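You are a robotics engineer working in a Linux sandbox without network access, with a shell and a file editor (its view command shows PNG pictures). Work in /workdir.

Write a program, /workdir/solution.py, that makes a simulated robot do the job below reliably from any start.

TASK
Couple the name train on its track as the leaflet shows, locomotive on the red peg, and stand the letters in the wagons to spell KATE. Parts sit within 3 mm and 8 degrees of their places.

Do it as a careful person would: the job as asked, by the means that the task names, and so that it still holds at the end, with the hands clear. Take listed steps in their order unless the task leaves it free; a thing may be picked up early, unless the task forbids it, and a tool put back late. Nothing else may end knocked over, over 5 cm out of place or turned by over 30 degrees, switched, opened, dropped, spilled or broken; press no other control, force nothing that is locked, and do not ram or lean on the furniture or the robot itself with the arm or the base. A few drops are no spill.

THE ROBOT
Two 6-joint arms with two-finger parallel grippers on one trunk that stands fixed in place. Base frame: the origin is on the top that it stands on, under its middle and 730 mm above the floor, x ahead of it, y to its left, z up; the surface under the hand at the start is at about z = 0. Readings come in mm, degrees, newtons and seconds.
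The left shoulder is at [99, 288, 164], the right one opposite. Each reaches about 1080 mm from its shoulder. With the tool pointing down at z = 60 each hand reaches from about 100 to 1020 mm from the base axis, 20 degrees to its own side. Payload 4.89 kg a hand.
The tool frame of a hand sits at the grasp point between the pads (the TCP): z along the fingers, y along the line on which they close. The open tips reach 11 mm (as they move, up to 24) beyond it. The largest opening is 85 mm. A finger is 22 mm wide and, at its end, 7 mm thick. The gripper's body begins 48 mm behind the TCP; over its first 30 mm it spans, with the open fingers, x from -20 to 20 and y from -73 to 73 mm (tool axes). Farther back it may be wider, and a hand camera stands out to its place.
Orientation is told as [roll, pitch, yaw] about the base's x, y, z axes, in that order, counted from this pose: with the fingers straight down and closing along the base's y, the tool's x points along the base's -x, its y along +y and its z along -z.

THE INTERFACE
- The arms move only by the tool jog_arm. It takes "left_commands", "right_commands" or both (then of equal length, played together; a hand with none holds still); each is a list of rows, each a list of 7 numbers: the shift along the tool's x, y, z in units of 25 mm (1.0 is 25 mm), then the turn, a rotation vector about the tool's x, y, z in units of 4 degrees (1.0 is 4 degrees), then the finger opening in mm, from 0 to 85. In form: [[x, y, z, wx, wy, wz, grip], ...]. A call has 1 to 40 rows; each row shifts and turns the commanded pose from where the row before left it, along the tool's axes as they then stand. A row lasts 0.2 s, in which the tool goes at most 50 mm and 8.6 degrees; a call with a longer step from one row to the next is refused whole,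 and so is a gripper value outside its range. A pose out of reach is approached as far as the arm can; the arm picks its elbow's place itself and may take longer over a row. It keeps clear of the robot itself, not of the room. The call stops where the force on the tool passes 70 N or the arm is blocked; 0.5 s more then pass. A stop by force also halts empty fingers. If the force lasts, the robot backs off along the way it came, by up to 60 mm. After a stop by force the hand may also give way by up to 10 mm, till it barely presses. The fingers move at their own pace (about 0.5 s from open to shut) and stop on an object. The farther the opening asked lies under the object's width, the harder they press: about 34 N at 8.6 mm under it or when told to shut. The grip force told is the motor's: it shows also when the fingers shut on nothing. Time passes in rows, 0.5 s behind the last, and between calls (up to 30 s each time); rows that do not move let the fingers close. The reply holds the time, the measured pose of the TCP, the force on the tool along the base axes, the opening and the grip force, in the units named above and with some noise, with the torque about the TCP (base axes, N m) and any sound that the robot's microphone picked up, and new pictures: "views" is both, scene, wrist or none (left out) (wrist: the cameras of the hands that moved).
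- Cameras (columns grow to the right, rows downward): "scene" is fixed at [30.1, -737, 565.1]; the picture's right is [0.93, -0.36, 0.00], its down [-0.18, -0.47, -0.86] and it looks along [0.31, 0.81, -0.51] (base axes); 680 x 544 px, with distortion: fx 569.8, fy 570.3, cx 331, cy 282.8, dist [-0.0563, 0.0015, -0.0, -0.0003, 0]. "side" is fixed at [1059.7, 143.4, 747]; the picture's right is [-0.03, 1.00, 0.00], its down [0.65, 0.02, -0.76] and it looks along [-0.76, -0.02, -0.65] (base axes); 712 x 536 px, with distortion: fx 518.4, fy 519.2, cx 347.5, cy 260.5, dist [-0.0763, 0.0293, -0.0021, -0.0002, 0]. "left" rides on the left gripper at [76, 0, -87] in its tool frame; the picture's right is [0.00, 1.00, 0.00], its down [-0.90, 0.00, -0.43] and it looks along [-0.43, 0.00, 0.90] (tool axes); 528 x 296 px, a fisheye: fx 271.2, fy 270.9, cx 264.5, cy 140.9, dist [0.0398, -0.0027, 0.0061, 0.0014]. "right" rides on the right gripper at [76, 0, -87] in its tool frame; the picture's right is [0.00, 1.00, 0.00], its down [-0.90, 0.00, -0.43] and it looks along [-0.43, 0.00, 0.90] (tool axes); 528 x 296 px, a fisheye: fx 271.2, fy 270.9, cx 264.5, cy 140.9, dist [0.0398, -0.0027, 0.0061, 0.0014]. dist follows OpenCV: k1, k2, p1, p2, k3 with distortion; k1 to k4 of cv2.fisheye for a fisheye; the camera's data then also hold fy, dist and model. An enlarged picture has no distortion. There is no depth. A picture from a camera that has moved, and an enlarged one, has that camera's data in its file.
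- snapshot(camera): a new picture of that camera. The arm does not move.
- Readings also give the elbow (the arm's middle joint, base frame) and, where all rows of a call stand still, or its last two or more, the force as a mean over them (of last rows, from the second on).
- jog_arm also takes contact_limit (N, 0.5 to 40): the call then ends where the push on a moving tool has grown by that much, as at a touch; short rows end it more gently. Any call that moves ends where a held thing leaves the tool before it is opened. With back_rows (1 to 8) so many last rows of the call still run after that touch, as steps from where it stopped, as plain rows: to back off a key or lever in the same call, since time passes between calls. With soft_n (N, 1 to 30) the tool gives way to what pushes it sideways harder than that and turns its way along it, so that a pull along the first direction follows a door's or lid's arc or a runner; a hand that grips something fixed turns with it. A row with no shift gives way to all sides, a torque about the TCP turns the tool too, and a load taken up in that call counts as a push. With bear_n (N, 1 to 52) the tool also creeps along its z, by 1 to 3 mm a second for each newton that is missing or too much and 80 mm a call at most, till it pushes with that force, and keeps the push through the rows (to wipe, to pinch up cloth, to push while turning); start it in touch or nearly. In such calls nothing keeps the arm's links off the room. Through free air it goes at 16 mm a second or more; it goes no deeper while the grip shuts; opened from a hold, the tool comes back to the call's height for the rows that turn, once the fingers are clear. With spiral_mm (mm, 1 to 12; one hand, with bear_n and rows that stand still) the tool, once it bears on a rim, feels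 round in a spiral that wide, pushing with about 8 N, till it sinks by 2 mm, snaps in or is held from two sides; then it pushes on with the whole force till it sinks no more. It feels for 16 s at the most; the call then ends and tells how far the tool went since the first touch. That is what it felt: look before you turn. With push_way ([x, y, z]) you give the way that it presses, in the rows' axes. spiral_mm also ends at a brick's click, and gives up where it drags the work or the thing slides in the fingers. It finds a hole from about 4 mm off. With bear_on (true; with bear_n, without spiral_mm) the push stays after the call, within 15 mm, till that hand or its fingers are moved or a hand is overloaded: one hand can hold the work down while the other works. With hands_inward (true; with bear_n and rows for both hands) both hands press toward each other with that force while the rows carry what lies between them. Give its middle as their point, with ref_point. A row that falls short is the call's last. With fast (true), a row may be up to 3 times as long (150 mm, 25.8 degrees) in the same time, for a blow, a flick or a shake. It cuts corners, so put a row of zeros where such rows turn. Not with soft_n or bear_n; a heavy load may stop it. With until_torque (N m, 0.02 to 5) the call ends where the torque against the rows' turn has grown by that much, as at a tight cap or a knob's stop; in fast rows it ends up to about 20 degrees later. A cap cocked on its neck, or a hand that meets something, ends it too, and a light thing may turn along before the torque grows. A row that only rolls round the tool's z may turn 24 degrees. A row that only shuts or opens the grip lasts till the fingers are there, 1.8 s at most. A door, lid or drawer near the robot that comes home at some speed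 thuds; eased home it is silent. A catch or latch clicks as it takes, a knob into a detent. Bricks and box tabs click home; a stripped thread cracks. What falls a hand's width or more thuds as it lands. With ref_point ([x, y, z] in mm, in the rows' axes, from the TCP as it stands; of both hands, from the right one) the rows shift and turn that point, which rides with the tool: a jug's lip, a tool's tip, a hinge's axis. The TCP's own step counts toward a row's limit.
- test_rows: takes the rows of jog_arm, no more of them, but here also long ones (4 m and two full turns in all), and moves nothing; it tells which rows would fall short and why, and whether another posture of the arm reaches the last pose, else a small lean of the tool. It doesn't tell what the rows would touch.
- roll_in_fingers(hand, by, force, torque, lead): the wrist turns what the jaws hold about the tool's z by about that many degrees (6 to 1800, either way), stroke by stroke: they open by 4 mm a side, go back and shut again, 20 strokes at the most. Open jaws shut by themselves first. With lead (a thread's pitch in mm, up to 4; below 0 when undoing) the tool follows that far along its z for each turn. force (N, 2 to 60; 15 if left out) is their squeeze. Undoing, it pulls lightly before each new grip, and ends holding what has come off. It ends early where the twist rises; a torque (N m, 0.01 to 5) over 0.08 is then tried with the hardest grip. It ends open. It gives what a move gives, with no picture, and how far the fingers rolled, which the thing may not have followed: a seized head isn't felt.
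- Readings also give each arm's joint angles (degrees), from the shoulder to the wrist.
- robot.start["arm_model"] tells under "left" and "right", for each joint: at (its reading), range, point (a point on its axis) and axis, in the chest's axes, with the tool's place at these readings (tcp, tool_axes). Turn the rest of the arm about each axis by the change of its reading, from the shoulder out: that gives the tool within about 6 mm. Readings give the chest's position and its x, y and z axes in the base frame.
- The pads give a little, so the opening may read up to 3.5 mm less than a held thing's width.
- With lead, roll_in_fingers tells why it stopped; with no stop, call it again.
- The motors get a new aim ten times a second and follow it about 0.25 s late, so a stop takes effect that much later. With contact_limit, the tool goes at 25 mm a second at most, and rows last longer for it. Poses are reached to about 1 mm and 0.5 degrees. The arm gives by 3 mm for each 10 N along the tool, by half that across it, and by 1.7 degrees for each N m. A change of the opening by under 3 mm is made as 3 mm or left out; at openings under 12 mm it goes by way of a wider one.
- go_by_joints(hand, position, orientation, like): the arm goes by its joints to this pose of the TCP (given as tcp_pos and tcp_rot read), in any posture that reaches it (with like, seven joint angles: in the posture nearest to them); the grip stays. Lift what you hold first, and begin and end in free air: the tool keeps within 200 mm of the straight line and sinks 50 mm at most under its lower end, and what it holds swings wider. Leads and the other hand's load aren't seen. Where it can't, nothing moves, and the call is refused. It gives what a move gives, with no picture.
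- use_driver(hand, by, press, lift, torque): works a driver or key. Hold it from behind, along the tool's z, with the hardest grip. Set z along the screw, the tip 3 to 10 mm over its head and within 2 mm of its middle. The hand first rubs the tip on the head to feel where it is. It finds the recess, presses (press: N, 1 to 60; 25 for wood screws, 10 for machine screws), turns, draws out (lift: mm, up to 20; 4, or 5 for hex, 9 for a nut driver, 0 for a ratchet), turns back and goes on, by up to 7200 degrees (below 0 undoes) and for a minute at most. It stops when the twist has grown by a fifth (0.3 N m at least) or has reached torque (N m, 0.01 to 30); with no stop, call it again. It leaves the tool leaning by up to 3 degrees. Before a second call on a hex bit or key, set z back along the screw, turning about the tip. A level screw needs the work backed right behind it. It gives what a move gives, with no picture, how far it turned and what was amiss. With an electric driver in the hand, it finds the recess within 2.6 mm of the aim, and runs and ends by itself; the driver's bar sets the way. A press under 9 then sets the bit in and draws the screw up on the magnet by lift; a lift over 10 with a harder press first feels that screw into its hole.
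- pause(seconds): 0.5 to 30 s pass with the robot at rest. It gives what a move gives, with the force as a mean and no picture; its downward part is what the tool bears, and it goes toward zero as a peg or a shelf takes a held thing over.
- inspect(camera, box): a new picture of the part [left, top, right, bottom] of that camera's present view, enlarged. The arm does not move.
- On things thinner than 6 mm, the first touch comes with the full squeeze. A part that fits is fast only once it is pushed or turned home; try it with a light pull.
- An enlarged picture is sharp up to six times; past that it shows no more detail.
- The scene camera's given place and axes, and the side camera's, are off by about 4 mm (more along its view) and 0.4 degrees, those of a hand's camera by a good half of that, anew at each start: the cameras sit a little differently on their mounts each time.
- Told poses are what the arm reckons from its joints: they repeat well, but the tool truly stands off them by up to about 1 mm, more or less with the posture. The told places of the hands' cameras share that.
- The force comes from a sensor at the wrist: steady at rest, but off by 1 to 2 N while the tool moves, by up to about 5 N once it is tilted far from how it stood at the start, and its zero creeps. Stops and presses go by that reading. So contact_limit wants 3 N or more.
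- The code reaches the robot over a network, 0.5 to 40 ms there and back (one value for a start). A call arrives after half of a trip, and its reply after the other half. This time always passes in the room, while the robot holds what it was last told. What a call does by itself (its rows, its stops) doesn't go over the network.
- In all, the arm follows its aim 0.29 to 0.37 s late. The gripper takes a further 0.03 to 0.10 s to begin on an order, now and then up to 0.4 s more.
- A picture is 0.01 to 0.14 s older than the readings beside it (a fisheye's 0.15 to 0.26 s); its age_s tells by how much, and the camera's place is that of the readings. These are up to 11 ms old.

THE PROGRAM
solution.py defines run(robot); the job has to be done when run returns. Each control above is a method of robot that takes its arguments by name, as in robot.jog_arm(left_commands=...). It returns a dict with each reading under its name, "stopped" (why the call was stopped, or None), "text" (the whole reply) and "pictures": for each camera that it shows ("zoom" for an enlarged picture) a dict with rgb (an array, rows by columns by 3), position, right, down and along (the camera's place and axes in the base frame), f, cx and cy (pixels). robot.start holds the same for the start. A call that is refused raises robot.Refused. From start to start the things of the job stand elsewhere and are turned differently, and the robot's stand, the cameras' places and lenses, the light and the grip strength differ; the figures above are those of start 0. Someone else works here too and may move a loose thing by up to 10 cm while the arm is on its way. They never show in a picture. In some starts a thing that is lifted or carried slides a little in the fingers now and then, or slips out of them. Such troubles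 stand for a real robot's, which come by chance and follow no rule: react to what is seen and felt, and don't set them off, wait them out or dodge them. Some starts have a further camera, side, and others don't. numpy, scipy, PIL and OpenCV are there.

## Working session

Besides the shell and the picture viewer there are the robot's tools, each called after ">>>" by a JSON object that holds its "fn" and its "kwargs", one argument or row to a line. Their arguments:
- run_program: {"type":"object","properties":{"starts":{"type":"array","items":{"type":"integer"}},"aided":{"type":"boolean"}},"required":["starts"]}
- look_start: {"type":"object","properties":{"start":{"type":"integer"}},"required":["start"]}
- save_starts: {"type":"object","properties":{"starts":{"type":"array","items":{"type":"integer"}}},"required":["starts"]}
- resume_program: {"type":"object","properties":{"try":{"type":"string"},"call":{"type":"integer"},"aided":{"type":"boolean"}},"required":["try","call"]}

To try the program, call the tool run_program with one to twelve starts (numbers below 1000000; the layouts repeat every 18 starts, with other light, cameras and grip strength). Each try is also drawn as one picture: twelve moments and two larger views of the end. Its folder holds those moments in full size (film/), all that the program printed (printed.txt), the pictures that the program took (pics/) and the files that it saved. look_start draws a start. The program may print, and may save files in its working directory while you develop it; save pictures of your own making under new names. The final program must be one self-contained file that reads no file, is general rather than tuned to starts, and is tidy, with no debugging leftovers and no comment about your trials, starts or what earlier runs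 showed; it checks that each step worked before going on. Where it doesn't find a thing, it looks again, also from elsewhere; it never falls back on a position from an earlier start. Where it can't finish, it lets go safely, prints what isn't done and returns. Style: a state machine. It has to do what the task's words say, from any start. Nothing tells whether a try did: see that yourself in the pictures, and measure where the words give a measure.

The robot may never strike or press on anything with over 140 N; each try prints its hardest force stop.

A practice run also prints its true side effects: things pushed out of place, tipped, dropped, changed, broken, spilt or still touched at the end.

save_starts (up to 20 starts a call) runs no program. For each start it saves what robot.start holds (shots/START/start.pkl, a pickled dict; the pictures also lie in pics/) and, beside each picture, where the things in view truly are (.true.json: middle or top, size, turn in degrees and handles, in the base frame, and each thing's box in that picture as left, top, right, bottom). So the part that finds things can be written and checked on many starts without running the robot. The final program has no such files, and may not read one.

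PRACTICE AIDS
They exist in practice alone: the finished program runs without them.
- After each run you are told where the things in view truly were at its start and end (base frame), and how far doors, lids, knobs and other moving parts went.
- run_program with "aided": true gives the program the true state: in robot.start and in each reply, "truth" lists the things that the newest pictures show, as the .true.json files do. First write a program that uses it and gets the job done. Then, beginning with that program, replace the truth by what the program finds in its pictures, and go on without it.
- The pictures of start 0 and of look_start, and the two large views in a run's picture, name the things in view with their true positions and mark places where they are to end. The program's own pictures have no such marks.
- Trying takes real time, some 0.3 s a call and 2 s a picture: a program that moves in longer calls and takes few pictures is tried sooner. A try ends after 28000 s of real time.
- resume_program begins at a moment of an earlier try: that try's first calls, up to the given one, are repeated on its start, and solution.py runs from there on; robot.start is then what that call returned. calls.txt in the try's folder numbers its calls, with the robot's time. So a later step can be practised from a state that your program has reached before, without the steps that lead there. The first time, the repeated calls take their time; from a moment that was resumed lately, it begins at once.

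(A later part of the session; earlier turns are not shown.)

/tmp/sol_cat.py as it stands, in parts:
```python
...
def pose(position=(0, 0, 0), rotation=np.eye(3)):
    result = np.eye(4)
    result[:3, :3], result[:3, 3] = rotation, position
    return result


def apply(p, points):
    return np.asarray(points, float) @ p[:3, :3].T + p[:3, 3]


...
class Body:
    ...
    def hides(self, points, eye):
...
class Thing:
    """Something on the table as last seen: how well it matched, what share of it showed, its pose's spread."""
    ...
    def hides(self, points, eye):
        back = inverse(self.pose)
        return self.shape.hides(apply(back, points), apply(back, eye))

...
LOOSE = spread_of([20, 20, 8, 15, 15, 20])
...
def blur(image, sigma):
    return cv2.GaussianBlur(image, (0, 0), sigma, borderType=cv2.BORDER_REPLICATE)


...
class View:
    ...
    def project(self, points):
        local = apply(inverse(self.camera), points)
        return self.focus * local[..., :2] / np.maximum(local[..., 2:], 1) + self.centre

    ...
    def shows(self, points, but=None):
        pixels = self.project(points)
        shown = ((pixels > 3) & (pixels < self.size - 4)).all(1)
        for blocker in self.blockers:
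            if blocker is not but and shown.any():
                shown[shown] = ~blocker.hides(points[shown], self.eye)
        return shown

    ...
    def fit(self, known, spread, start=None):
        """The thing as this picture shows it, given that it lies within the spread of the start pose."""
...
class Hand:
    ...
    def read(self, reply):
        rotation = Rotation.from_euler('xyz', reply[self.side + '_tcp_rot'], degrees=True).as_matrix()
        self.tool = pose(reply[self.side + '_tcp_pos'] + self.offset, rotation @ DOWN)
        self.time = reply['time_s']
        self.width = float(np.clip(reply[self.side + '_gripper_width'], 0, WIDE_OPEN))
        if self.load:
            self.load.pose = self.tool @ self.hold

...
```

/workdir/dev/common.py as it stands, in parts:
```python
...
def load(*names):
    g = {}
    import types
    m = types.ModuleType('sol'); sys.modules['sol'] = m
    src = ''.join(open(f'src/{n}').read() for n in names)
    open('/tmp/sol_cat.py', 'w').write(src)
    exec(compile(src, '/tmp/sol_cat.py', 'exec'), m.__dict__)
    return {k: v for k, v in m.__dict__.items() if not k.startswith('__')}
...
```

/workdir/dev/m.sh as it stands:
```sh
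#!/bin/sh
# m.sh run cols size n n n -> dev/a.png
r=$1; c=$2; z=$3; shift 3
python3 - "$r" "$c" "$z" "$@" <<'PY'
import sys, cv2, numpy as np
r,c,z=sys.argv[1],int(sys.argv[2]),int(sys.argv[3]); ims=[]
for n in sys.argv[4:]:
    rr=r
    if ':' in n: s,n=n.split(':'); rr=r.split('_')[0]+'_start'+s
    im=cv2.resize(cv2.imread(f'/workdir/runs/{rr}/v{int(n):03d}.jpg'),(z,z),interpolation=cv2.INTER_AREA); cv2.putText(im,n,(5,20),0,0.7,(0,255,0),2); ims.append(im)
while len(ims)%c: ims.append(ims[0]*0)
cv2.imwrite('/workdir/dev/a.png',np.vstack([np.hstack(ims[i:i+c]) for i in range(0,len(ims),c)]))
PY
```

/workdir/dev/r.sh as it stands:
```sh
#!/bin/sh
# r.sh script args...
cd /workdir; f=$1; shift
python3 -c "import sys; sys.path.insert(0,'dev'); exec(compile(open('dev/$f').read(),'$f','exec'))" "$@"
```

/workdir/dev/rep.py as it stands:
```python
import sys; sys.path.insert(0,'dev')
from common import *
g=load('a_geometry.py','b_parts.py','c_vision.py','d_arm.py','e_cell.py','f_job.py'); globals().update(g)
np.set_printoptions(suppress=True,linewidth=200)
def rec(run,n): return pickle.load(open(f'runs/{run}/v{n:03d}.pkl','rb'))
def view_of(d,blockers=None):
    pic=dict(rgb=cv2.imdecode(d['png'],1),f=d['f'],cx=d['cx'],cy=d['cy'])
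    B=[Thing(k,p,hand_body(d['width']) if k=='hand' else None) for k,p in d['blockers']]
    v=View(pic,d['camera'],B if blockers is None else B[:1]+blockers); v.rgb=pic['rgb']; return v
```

View /workdir/dev/a.png

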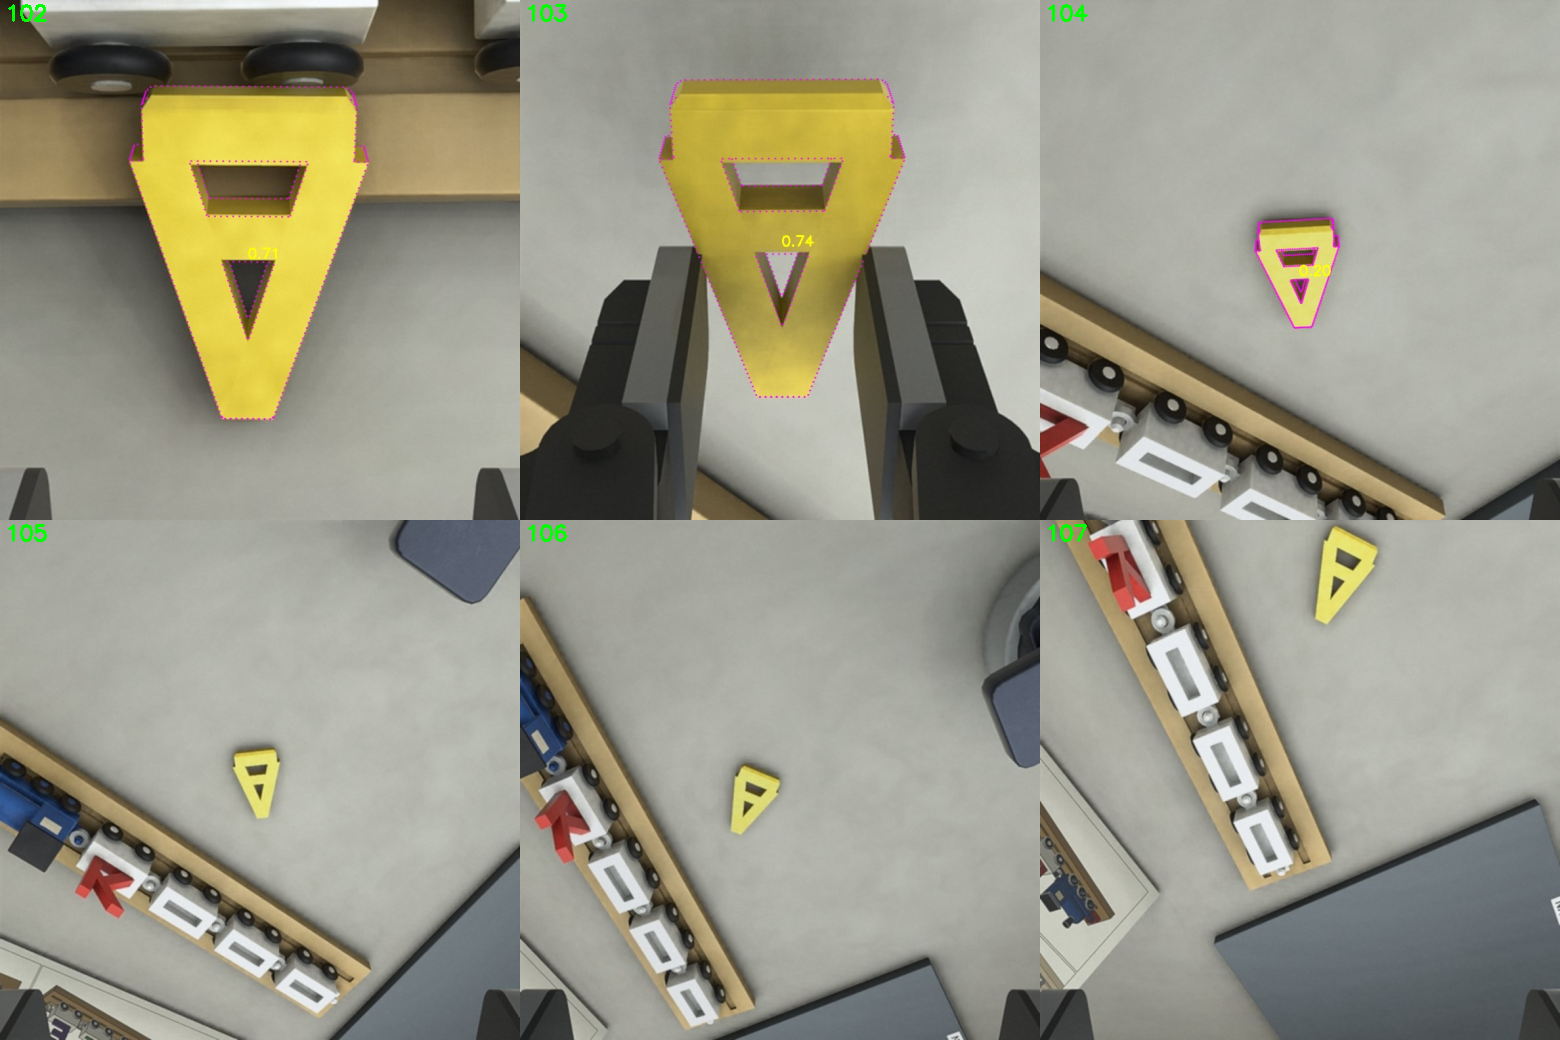

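```bash
cd /workdir && cat > dev/x.py <<'E'
exec(open('dev/rep.py').read())
def hsv(v):
    pixels = v.image[::4, ::4].reshape(-1, 3) + 1
    paleness = pixels.min(1) / pixels.max(1)
    greys = pixels[paleness >= np.percentile(paleness, 65)]
    balanced = blur(v.image, 0.8) / np.median(greys / greys.mean(1, keepdims=True), axis=0)
    return cv2.cvtColor(balanced, cv2.COLOR_RGB2HSV)
for n in (102,103,104,105,106,107):
    d=rec('012_start39',n); v=view_of(d); H=hsv(v)
    m=(abs(H[...,0]-54)<9)&(H[...,1]>0.3)
    m=cv2.erode(m.astype(np.uint8),np.ones((3,3)))>0
    w=(abs(H[...,0]-37)<7)&(H[...,1]>0.25)
    print(n,m.sum(),np.percentile(H[m],[10,50,90],axis=0).T.round(2).tolist(),v.image[m].mean(0).round(), 'wood',np.percentile(H[w],[10,50,90],axis=0).T.round(2).tolist() if w.any() else None)
E
dev/r.sh x.py; cat dev/v_survey.py; ls runs | tr '\n' ' '; ls shots | tr '\n' ' '
```

```text
102 49740 [[50.25, 52.12, 52.89], [0.62, 0.66, 0.68], [186.73, 228.55, 234.61]] [222. 203.  73.] wood [[36.28, 37.76, 39.12], [0.32, 0.36, 0.42], [60.79, 113.19, 172.12]]
103 47813 [[48.05, 49.49, 49.89], [0.55, 0.66, 0.69], [148.72, 186.97, 203.46]] [181. 162.  63.] wood [[36.99, 37.85, 43.44], [0.29, 0.4, 0.42], [80.81, 94.92, 192.83]]
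104 5545 [[49.37, 56.24, 57.19], [0.44, 0.46, 0.67], [125.27, 223.73, 224.61]] [206. 200. 101.] wood [[36.3, 37.54, 38.35], [0.32, 0.36, 0.43], [46.52, 107.02, 185.86]]
105 1888 [[52.12, 56.36, 57.3], [0.43, 0.46, 0.57], [165.69, 227.35, 229.01]] [216. 211. 109.] wood [[35.37, 37.43, 38.23], [0.3, 0.35, 0.4], [68.22, 143.42, 187.49]]
106 1791 [[52.42, 56.63, 57.69], [0.41, 0.45, 0.57], [161.52, 217.28, 219.04]] [206. 202. 107.] wood [[36.31, 37.45, 38.25], [0.3, 0.34, 0.39], [64.75, 152.92, 179.59]]
107 3029 [[54.58, 56.14, 57.04], [0.44, 0.49, 0.52], [194.4, 229.3, 230.25]] [223. 218. 110.] wood [[35.84, 37.53, 38.35], [0.29, 0.32, 0.36], [90.12, 168.07, 190.12]]
import sys; sys.path.insert(0,'dev')
from common import *
g=load('a_geometry.py','b_parts.py','c_vision.py','d_arm.py'); globals().update(g)
sys.modules['sol'].GOOD_ENOUGH=0.25
ims=[]; kinds=sys.argv[1].split(',')
def main():
  for s in map(int,sys.argv[2:]):
    d=pickle.load(open(f'runs/006_start{s}/out.pkl','rb')); T=truth(s)
    t=[t for t in T if t['name']=='name train leaflet'][0]
    R=turn(Z,t['yaw']); lf=Thing('leaflet',pose(np.array(t['centre'])-R@SHAPES['leaflet'].middle,R))
    t0=time.time(); out=[]; seen=set(); false=[]
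    for vi,v in enumerate(d['views'][1:],1):
        view=View(v['pic'],cam_of(v['pic']),[lf,Thing('hand',v['tool'],hand_body(85))]); th=[]; tx=[]
        for kind in kinds:
            for f in view.discover(kind):
                c=[t for t in T if t['name']==NAMES[kind]]
                if not c: continue
                t=min(c,key=lambda t:np.linalg.norm(t['centre']-f.middle))
                e=f.middle-t['centre']; R=f.pose[:3,:3]
                dy=(np.degrees(np.arctan2(R[1,0],R[0,0]))-t['yaw']+180)%360-180; dt=f.tilt-t['tilt']
                if kind in 'AT': dy=(dy+90)%180-90
                ok=np.linalg.norm(e)<14 and abs(dy)<8 and abs(dt)<8
                if ok: out.append(f'{kind[0]}{f.merit*100:.0f}'); seen.add(tuple(t['centre']))
                elif np.linalg.norm(e)<30: false.append(f'~{vi}{kind[0]}{f.merit:.2f}/{f.shown:.1f}({dy:.0f},{dt:.0f})')
                else: false.append(f'!{vi}{kind[0]}{f.merit:.2f}/{f.shown:.1f}')
                th.append(f); tx.append(f'{f.merit:.2f}')
    print(s,f'{time.time()-t0:.0f}s',*out); print('   BAD',*false,'MISSED',[(t['name'],t['centre']) for t in T if t['name'] in [NAMES[k] for k in kinds] and tuple(t['centre']) not in seen])
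main()
002_start0 003_start1 004_start15 005_start15 006_start0 006_start12 006_start13 006_start14 006_start3 006_start4 006_start5 006_start7 006_start9 007_start15 008_start0 008_start1 008_start15 008_start3 009_start20 009_start22 009_start23 009_start24 009_start25 009_start26 009_start27 009_start28 009_start29 009_start30 009_start31 009_start32 010_start16 010_start17 010_start23 010_start24 010_start27 010_start32 011_start36 011_start37 011_start39 011_start40 011_start44 011_start51 012_start37 012_start39 012_start44 012_start46 012_start51 012_start54 0 1 10 11 12 13 14 15 16 17 2 3 4 5 6 7 8 9 
```

```bash
cd /workdir && cat > dev/h_col.py <<'E'
exec(open('dev/rep.py').read())
import glob,os
def hsv(v):
    pixels = v.image[::4, ::4].reshape(-1, 3) + 1
    paleness = pixels.min(1) / pixels.max(1)
    greys = pixels[paleness >= np.percentile(paleness, 65)]
    balanced = blur(v.image, 0.8) / np.median(greys / greys.mean(1, keepdims=True), axis=0)
    return cv2.cvtColor(balanced, cv2.COLOR_RGB2HSV)
rows=[]
for run in sorted(glob.glob('runs/009*')+glob.glob('runs/01*')):
    run=os.path.basename(run)
    for f in sorted(glob.glob(f'runs/{run}/v*.pkl')):
        d=pickle.load(open(f,'rb'))
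        if d['state'] not in('examine','pick','let_go','inspect') or not d['part'] or d['part'][0] not in 'KATE' or d['state']=='inspect': continue
        v=view_of(d); kind,p=d['part']
        t=Thing(kind,p)
        v.likeness=lambda *a:1.0
        t=v.fit(t,LOOSE/16)
        if t.merit<0.5: continue
        H=hsv(v); s=t.shape
        P=apply(t.pose,s.skin); N=s.normals@t.pose[:3,:3].T
        ok=((v.eye-P)*N).sum(1)>0.25*np.linalg.norm(v.eye-P,axis=1)
        ok&=~t.hides(P+0.3*N,v.eye); ok&=v.shows(P)
        ok&=cdist(s.skin,s.edges).min(1)>1.5
        for top in (0,1):
            m=ok&((N[:,2]>0.8)==top)
            if m.sum()>5:
                c,r=v.project(P[m]).round().astype(int).T
                h=H[r,c]; h[:,0]=(h[:,0]+60)%360-60
                rows.append((kind,top,*np.median(h,0),m.sum(),run,f[-7:-4]))
pickle.dump(rows,open('/tmp/col.pkl','wb'))
for k in 'KATE':
    for top in (0,1):
        R=np.array([r[2:5] for r in rows if r[0]==k and r[1]==top],float)
        print(k,top,len(R),'hue',np.percentile(R[:,0],[0,3,50,97,100]).round(),'sat',np.percentile(R[:,1],[0,3,10,50,97]).round(2))
E
time dev/r.sh h_col.py
```

```text
K 0 82 hue [0. 1. 3. 5. 6.] sat [0.61 0.61 0.66 0.72 0.79]
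K 1 82 hue [-0.  0.  2.  4.  6.] sat [0.53 0.58 0.6  0.65 0.75]
A 0 85 hue [ 40.  42.  47.  55. 232.] sat [0.07 0.41 0.67 0.71 0.79]
A 1 85 hue [ 44.  44.  49.  57. 128.] sat [0.41 0.5  0.58 0.67 0.78]
T 0 69 hue [102. 106. 120. 133. 134.] sat [0.24 0.4  0.41 0.44 0.48]
T 1 72 hue [111. 113. 118. 133. 134.] sat [0.36 0.36 0.37 0.39 0.45]
E 0 62 hue [-51. 259. 271. 285. 294.] sat [0.35 0.36 0.37 0.43 0.5 ]
E 1 62 hue [259. 260. 274. 281. 285.] sat [0.36 0.36 0.37 0.4  0.47]
real	0m58.161s
user	0m50.322s
sys	0m2.107s
```

```bash
cd /workdir && cat runs/012_start37/printed.txt | cut -c1-150 | head -40; grep -n "EXAMINE\|view " runs/012_start37/trace.txt | tail -30 | cut -c1-150; cat runs/012_start44/printed.txt | cut -c1-150 | head -30; cat dev/o_fall.py dev/o_grasp.py
```

```text
[139] over step 0: the part is no longer where it was
[170] practice let go of locomotive at [399.5, 58.8, 97.2]
[175] recover step 0: the arm was stopped on its way
[484] practice let go of A at [381.9, -365.5, 146.0]
[488] recover step 6: the arm was stopped on its way
[568] practice let go of T at [393.4, -428.8, 146.6]
[571] recover step 7: the arm was stopped on its way
[606] practice let go of T at [391.0, -136.7, 145.5]
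[612] recover step 7: the arm was stopped on its way
[649] over step 7: no hand finds a way to take the part
[654] over step 7: no hand finds a way to take the part
[659] over step 7: no hand finds a way to take the part
[664] over step 7: no hand finds a way to take the part
[670] over step 7: no hand finds a way to take the part
[677] over step 7: no hand finds a way to take the part
[686] over step 7: no hand finds a way to take the part
[690] over step 7: no hand finds a way to take the part
[694] over step 7: no hand finds a way to take the part
[699] over step 7: no hand finds a way to take the part
Not done: letter T: no hand finds a way to take the part
end t=775 calls=451 views=120 real=2647 cpu=153 tries=[1, 3, 1, 1, 1, 1, 1, 2, 12, 1] placed=8 rss=198
801:[659] EXAMINE step 7 call 378 T [354.2 -41.2   5.7] yaw -92.2 tilt 119.4 up [-0.02  0.87 -0.49]
803:[664]   view 99
810:[664] EXAMINE step 7 call 381 T [350.9 -41.4  10.9] yaw -92.5 tilt 112.6 up [ 0.01  0.92 -0.39]
812:[670]   view 100
818:[670] EXAMINE step 7 call 384 T [347.4 -41.7  13. ] yaw -92.9 tilt 110.5 up [ 0.01  0.94 -0.35]
820:[677]   view 101
826:[677] EXAMINE step 7 call 387 T [349.8 -39.6  13.4] yaw -93.1 tilt 110.6 up [-0.    0.94 -0.35]
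828:[686]   view 102
834:[686] EXAMINE step 7 call 390 T [349.7 -42.4  12.5] yaw -93.0 tilt 110.8 up [-0.    0.93 -0.36]
836:[690]   view 103
843:[690] EXAMINE step 7 call 393 T [350.5 -42.3  12.4] yaw -92.6 tilt 110.9 up [ 0.01  0.93 -0.36]
845:[694]   view 104
852:[694] EXAMINE step 7 call 396 T [350.8 -42.   12.7] yaw -92.5 tilt 111.0 up [ 0.01  0.93 -0.36]
854:[699]   view 105
860:[699] EXAMINE step 8 call 399 E [ 455.4 -367.    28.1] yaw -90.2 tilt 0.7 up [ 0.01 -0.01  1.  ]
862:[704]   view 106
871:[713]   view 107
880:[726]   view 108
888:[729]   view 109
896:[733]   view 110
907:[738]   view 111
917:[743]   view 112
920:[746]   view 113
926:[748]   view 114
933:[751]   view 115
940:[754]   view 116
947:[756]   view 117
954:[760]   view 118
961:[767]   view 119
967:[770]   view 120
[155] over step 0: the part is no longer where it was
[159] over step 0: the part is no longer where it was
[291] practice let go of wagon at [491.3, 230.9, 145.2]
[294] recover step 3: the arm was stopped on its way
[335] set_down step 3: the arm was stopped on its way
[340] recover step 3: the arm was stopped on its way
[376] set_down step 3: the arm was stopped on its way
[590] practice let go of T at [403.8, -56.4, 115.7]
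[595] recover step 7: the arm was stopped on its way
[645] search step 7: the arm was stopped on its way
[874] search step 7: the part was not found
[909] over step 7: no hand finds a way to take the part
end t=1030 calls=585 views=153 real=3361 cpu=214 tries=[1, 3, 1, 1, 4, 1, 1, 1, 5, 1] placed=9 rss=209
from o_plan import *
import os; ONLY=eval(os.environ.get("ONLY","()"))
rng=np.random.default_rng(int(sys.argv[1])); bad=0
for it in range(int(sys.argv[2])):
    s=int(rng.integers(18)); job=setup(s,s); P=job.place; step=int(rng.integers(9))
    for k in range(step):
        job.step=k; job.part=min(job.candidates(),key=job.awkwardness); job.part.pose=job.train.goal(k); job.accept()
    job.step=step; part=job.part=min(job.candidates(),key=job.awkwardness); a,b=part.middle,job.train.goal(step)[:3,3]
    while True:
        up=part.shape.rests[rng.integers(1,len(part.shape.rests))]; R=turn(Z,rng.uniform(0,360))@swing(up,Z)
        c=a+(b-a)*rng.uniform(0,1)+rng.normal(0,35,3); c[2]=0
        part.pose=pose(c-R@part.shape.middle,R); part.pose[2,3]-=part.corners[:,2].min()
        if all(t.room_to(part.balls)>0 for t in P.fixtures+P.loose if t is not part) and np.linalg.norm(c[:2]-(99,288))>130 and np.linalg.norm(c[:2]-(99,-288))>130: break
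    if ONLY and it not in ONLY: continue
    out=[f'{it} L{s} st{step} {part.kind} {part.middle.round()} tilt{part.tilt:.0f}']; t0=time.time(); ok=False
    for rep in range(5):
        n=len(Planner(P,part,[]).picks(part.pose,part)); st=job.make_plan()
        if st!=job.pick:
            out.append(f'FAIL picks {n} rooms '+' '.join(f'{t.kind}:{t.room_to(part.balls):.0f}' for t in P.fixtures+P.loose if t is not part and t.room_to(part.balls)<40)); break
        G=job.plan.grasp; out.append(f"{job.plan.hand.side[0]}{G.width:.0f}({n})")
        if job.plan.stop is None: ok=True; break
        part.pose=job.plan.stop; out[-1]+=f'>{part.tilt:.0f}'
    bad+=not ok
    if not ok or time.time()-t0>8 or len(sys.argv)>3: print(f'{time.time()-t0:.0f}s',*out,flush=True)
print('bad',bad)
from rep import *
def sdf(shape,tool,P): return shape.distance(apply(tool,P))
for kind in sys.argv[1:]:
    shape=SHAPES[kind]; seen=set()
    for g in GRASPS[kind]:
        if g.opening<min(g.width+22,85) or g.tool[1,2]>1e-6 or g.tool[:3,1].sum()<0: continue
        key=tuple(g.tool.round(3).ravel())
        if key in seen: continue
        seen.add(key)
        tip=finger_reach(g.width); xs=np.arange(-11,11.1,0.5); zs=tip-np.arange(0,38,0.5); out=[]; cs=[]
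        for side in (-1,1):
            for h in np.arange(42.5,0,-0.25):
                P=np.vstack([box(xs,(side*h,),zs)]+[box((-11,0,11),(side*(h+t),),zs[::2]) for t in (3,7)]+[box(xs[::2],(side*(h+t),),(tip,)) for t in (3,7)])
                d=sdf(shape,g.tool,P)
                if h<=g.width/2+5.6 and d.min()<0: break
            C=P[d<0.35]; c=apply(g.tool,C); cs.append(c.mean(0))
            out.append(f'{h:.1f} n{len(C)} c{c.mean(0).round(0)}')
        room=[]
        for op in (min(g.width+22,85),min(g.width+11,85)):
            t=finger_reach(op); P=np.vstack([box(np.linspace(-11,11,12),s*(op/2+np.array([0,3.5,7.5])),t-np.arange(0,60,1.5)) for s in (-1,1)])
            room.append(round(float(sdf(shape,g.tool,P).min()),1))
        body=carried(g.tool,np.vstack([PALM_BALLS,finger_balls(g.width)[finger_balls(g.width)[:,3]>4]])); br=(shape.distance(body[:,:3])-body[:,3]).min()
        tips=carried(g.tool,finger_balls(g.width)); cor=apply(g.tool,box((-11,11),(-g.width/2-7,g.width/2+7),(tip,)))
        clear=[f'{(cor@up).min()-(shape.corners@up).min():.1f}/{(tips[:,:3]@up-tips[:,3]).min()-(shape.corners@up).min():.1f}@{angle_between(g.tool[:3,2],-up):.0f}' for up in shape.rests if angle_between(g.tool[:3,2],-up)<=64]
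        print(kind[:2],g.width,g.tool[:3,2].round(2),'|',*out,'| room',room,f'body {br:.0f} floor',*clear)
```

```bash
cd /workdir && grep -n "view \|seen T\|find T" runs/012_start44/trace.txt | awk '{t=substr($1,index($1,"[")+1)+0} t>590 && t<915' | grep -B1 " T " | cut -c1-110 | head -40; dev/m.sh 012_start37 3 520 99 101 104 44:80 44:81 44:82
```

```text
676:[602]   view 87
677:[602]     seen T [407.8 -83.1  31.5] yaw 99.2 tilt 94.7 s0.57 sh0.47
679:[605]   view 88
680:[605]     seen T [406.  -83.8  31.8] yaw -104.6 tilt 87.6 s0.55 sh0.50
--
685:[614]   view 90
689:[614]     seen T [408.3 -76.2  31.3] yaw -162.8 tilt 90.1 s0.54 sh0.45
--
751:[654]   view 101
753:[654]     seen T [400.5 -72.3  35.5] yaw -94.8 tilt 145.4 s0.36 sh0.66
--
814:[774]   view 115
815:[774]     seen T [ 370.6 -500.9   32. ] yaw -179.3 tilt 158.6 s0.39 sh0.77
--
847:[878]   view 126
850:[878]     seen T [407.3 -95.3  34.2] yaw -81.0 tilt 84.5 s0.72 sh0.50
854:[884]   view 127
855:[884]     seen T [404.9 -96.7  34.7] yaw -92.0 tilt 84.4 s0.59 sh0.51
--
865:[899]   view 129
869:[899]     seen T [406.9 -86.9  40.4] yaw -99.0 tilt 86.7 s0.57 sh0.73
876:[909]   view 130
877:[909]     find T s0.68 sh0.71 d [-2.53 -6.37  2.06 -0.88 -0.5   1.42]
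```

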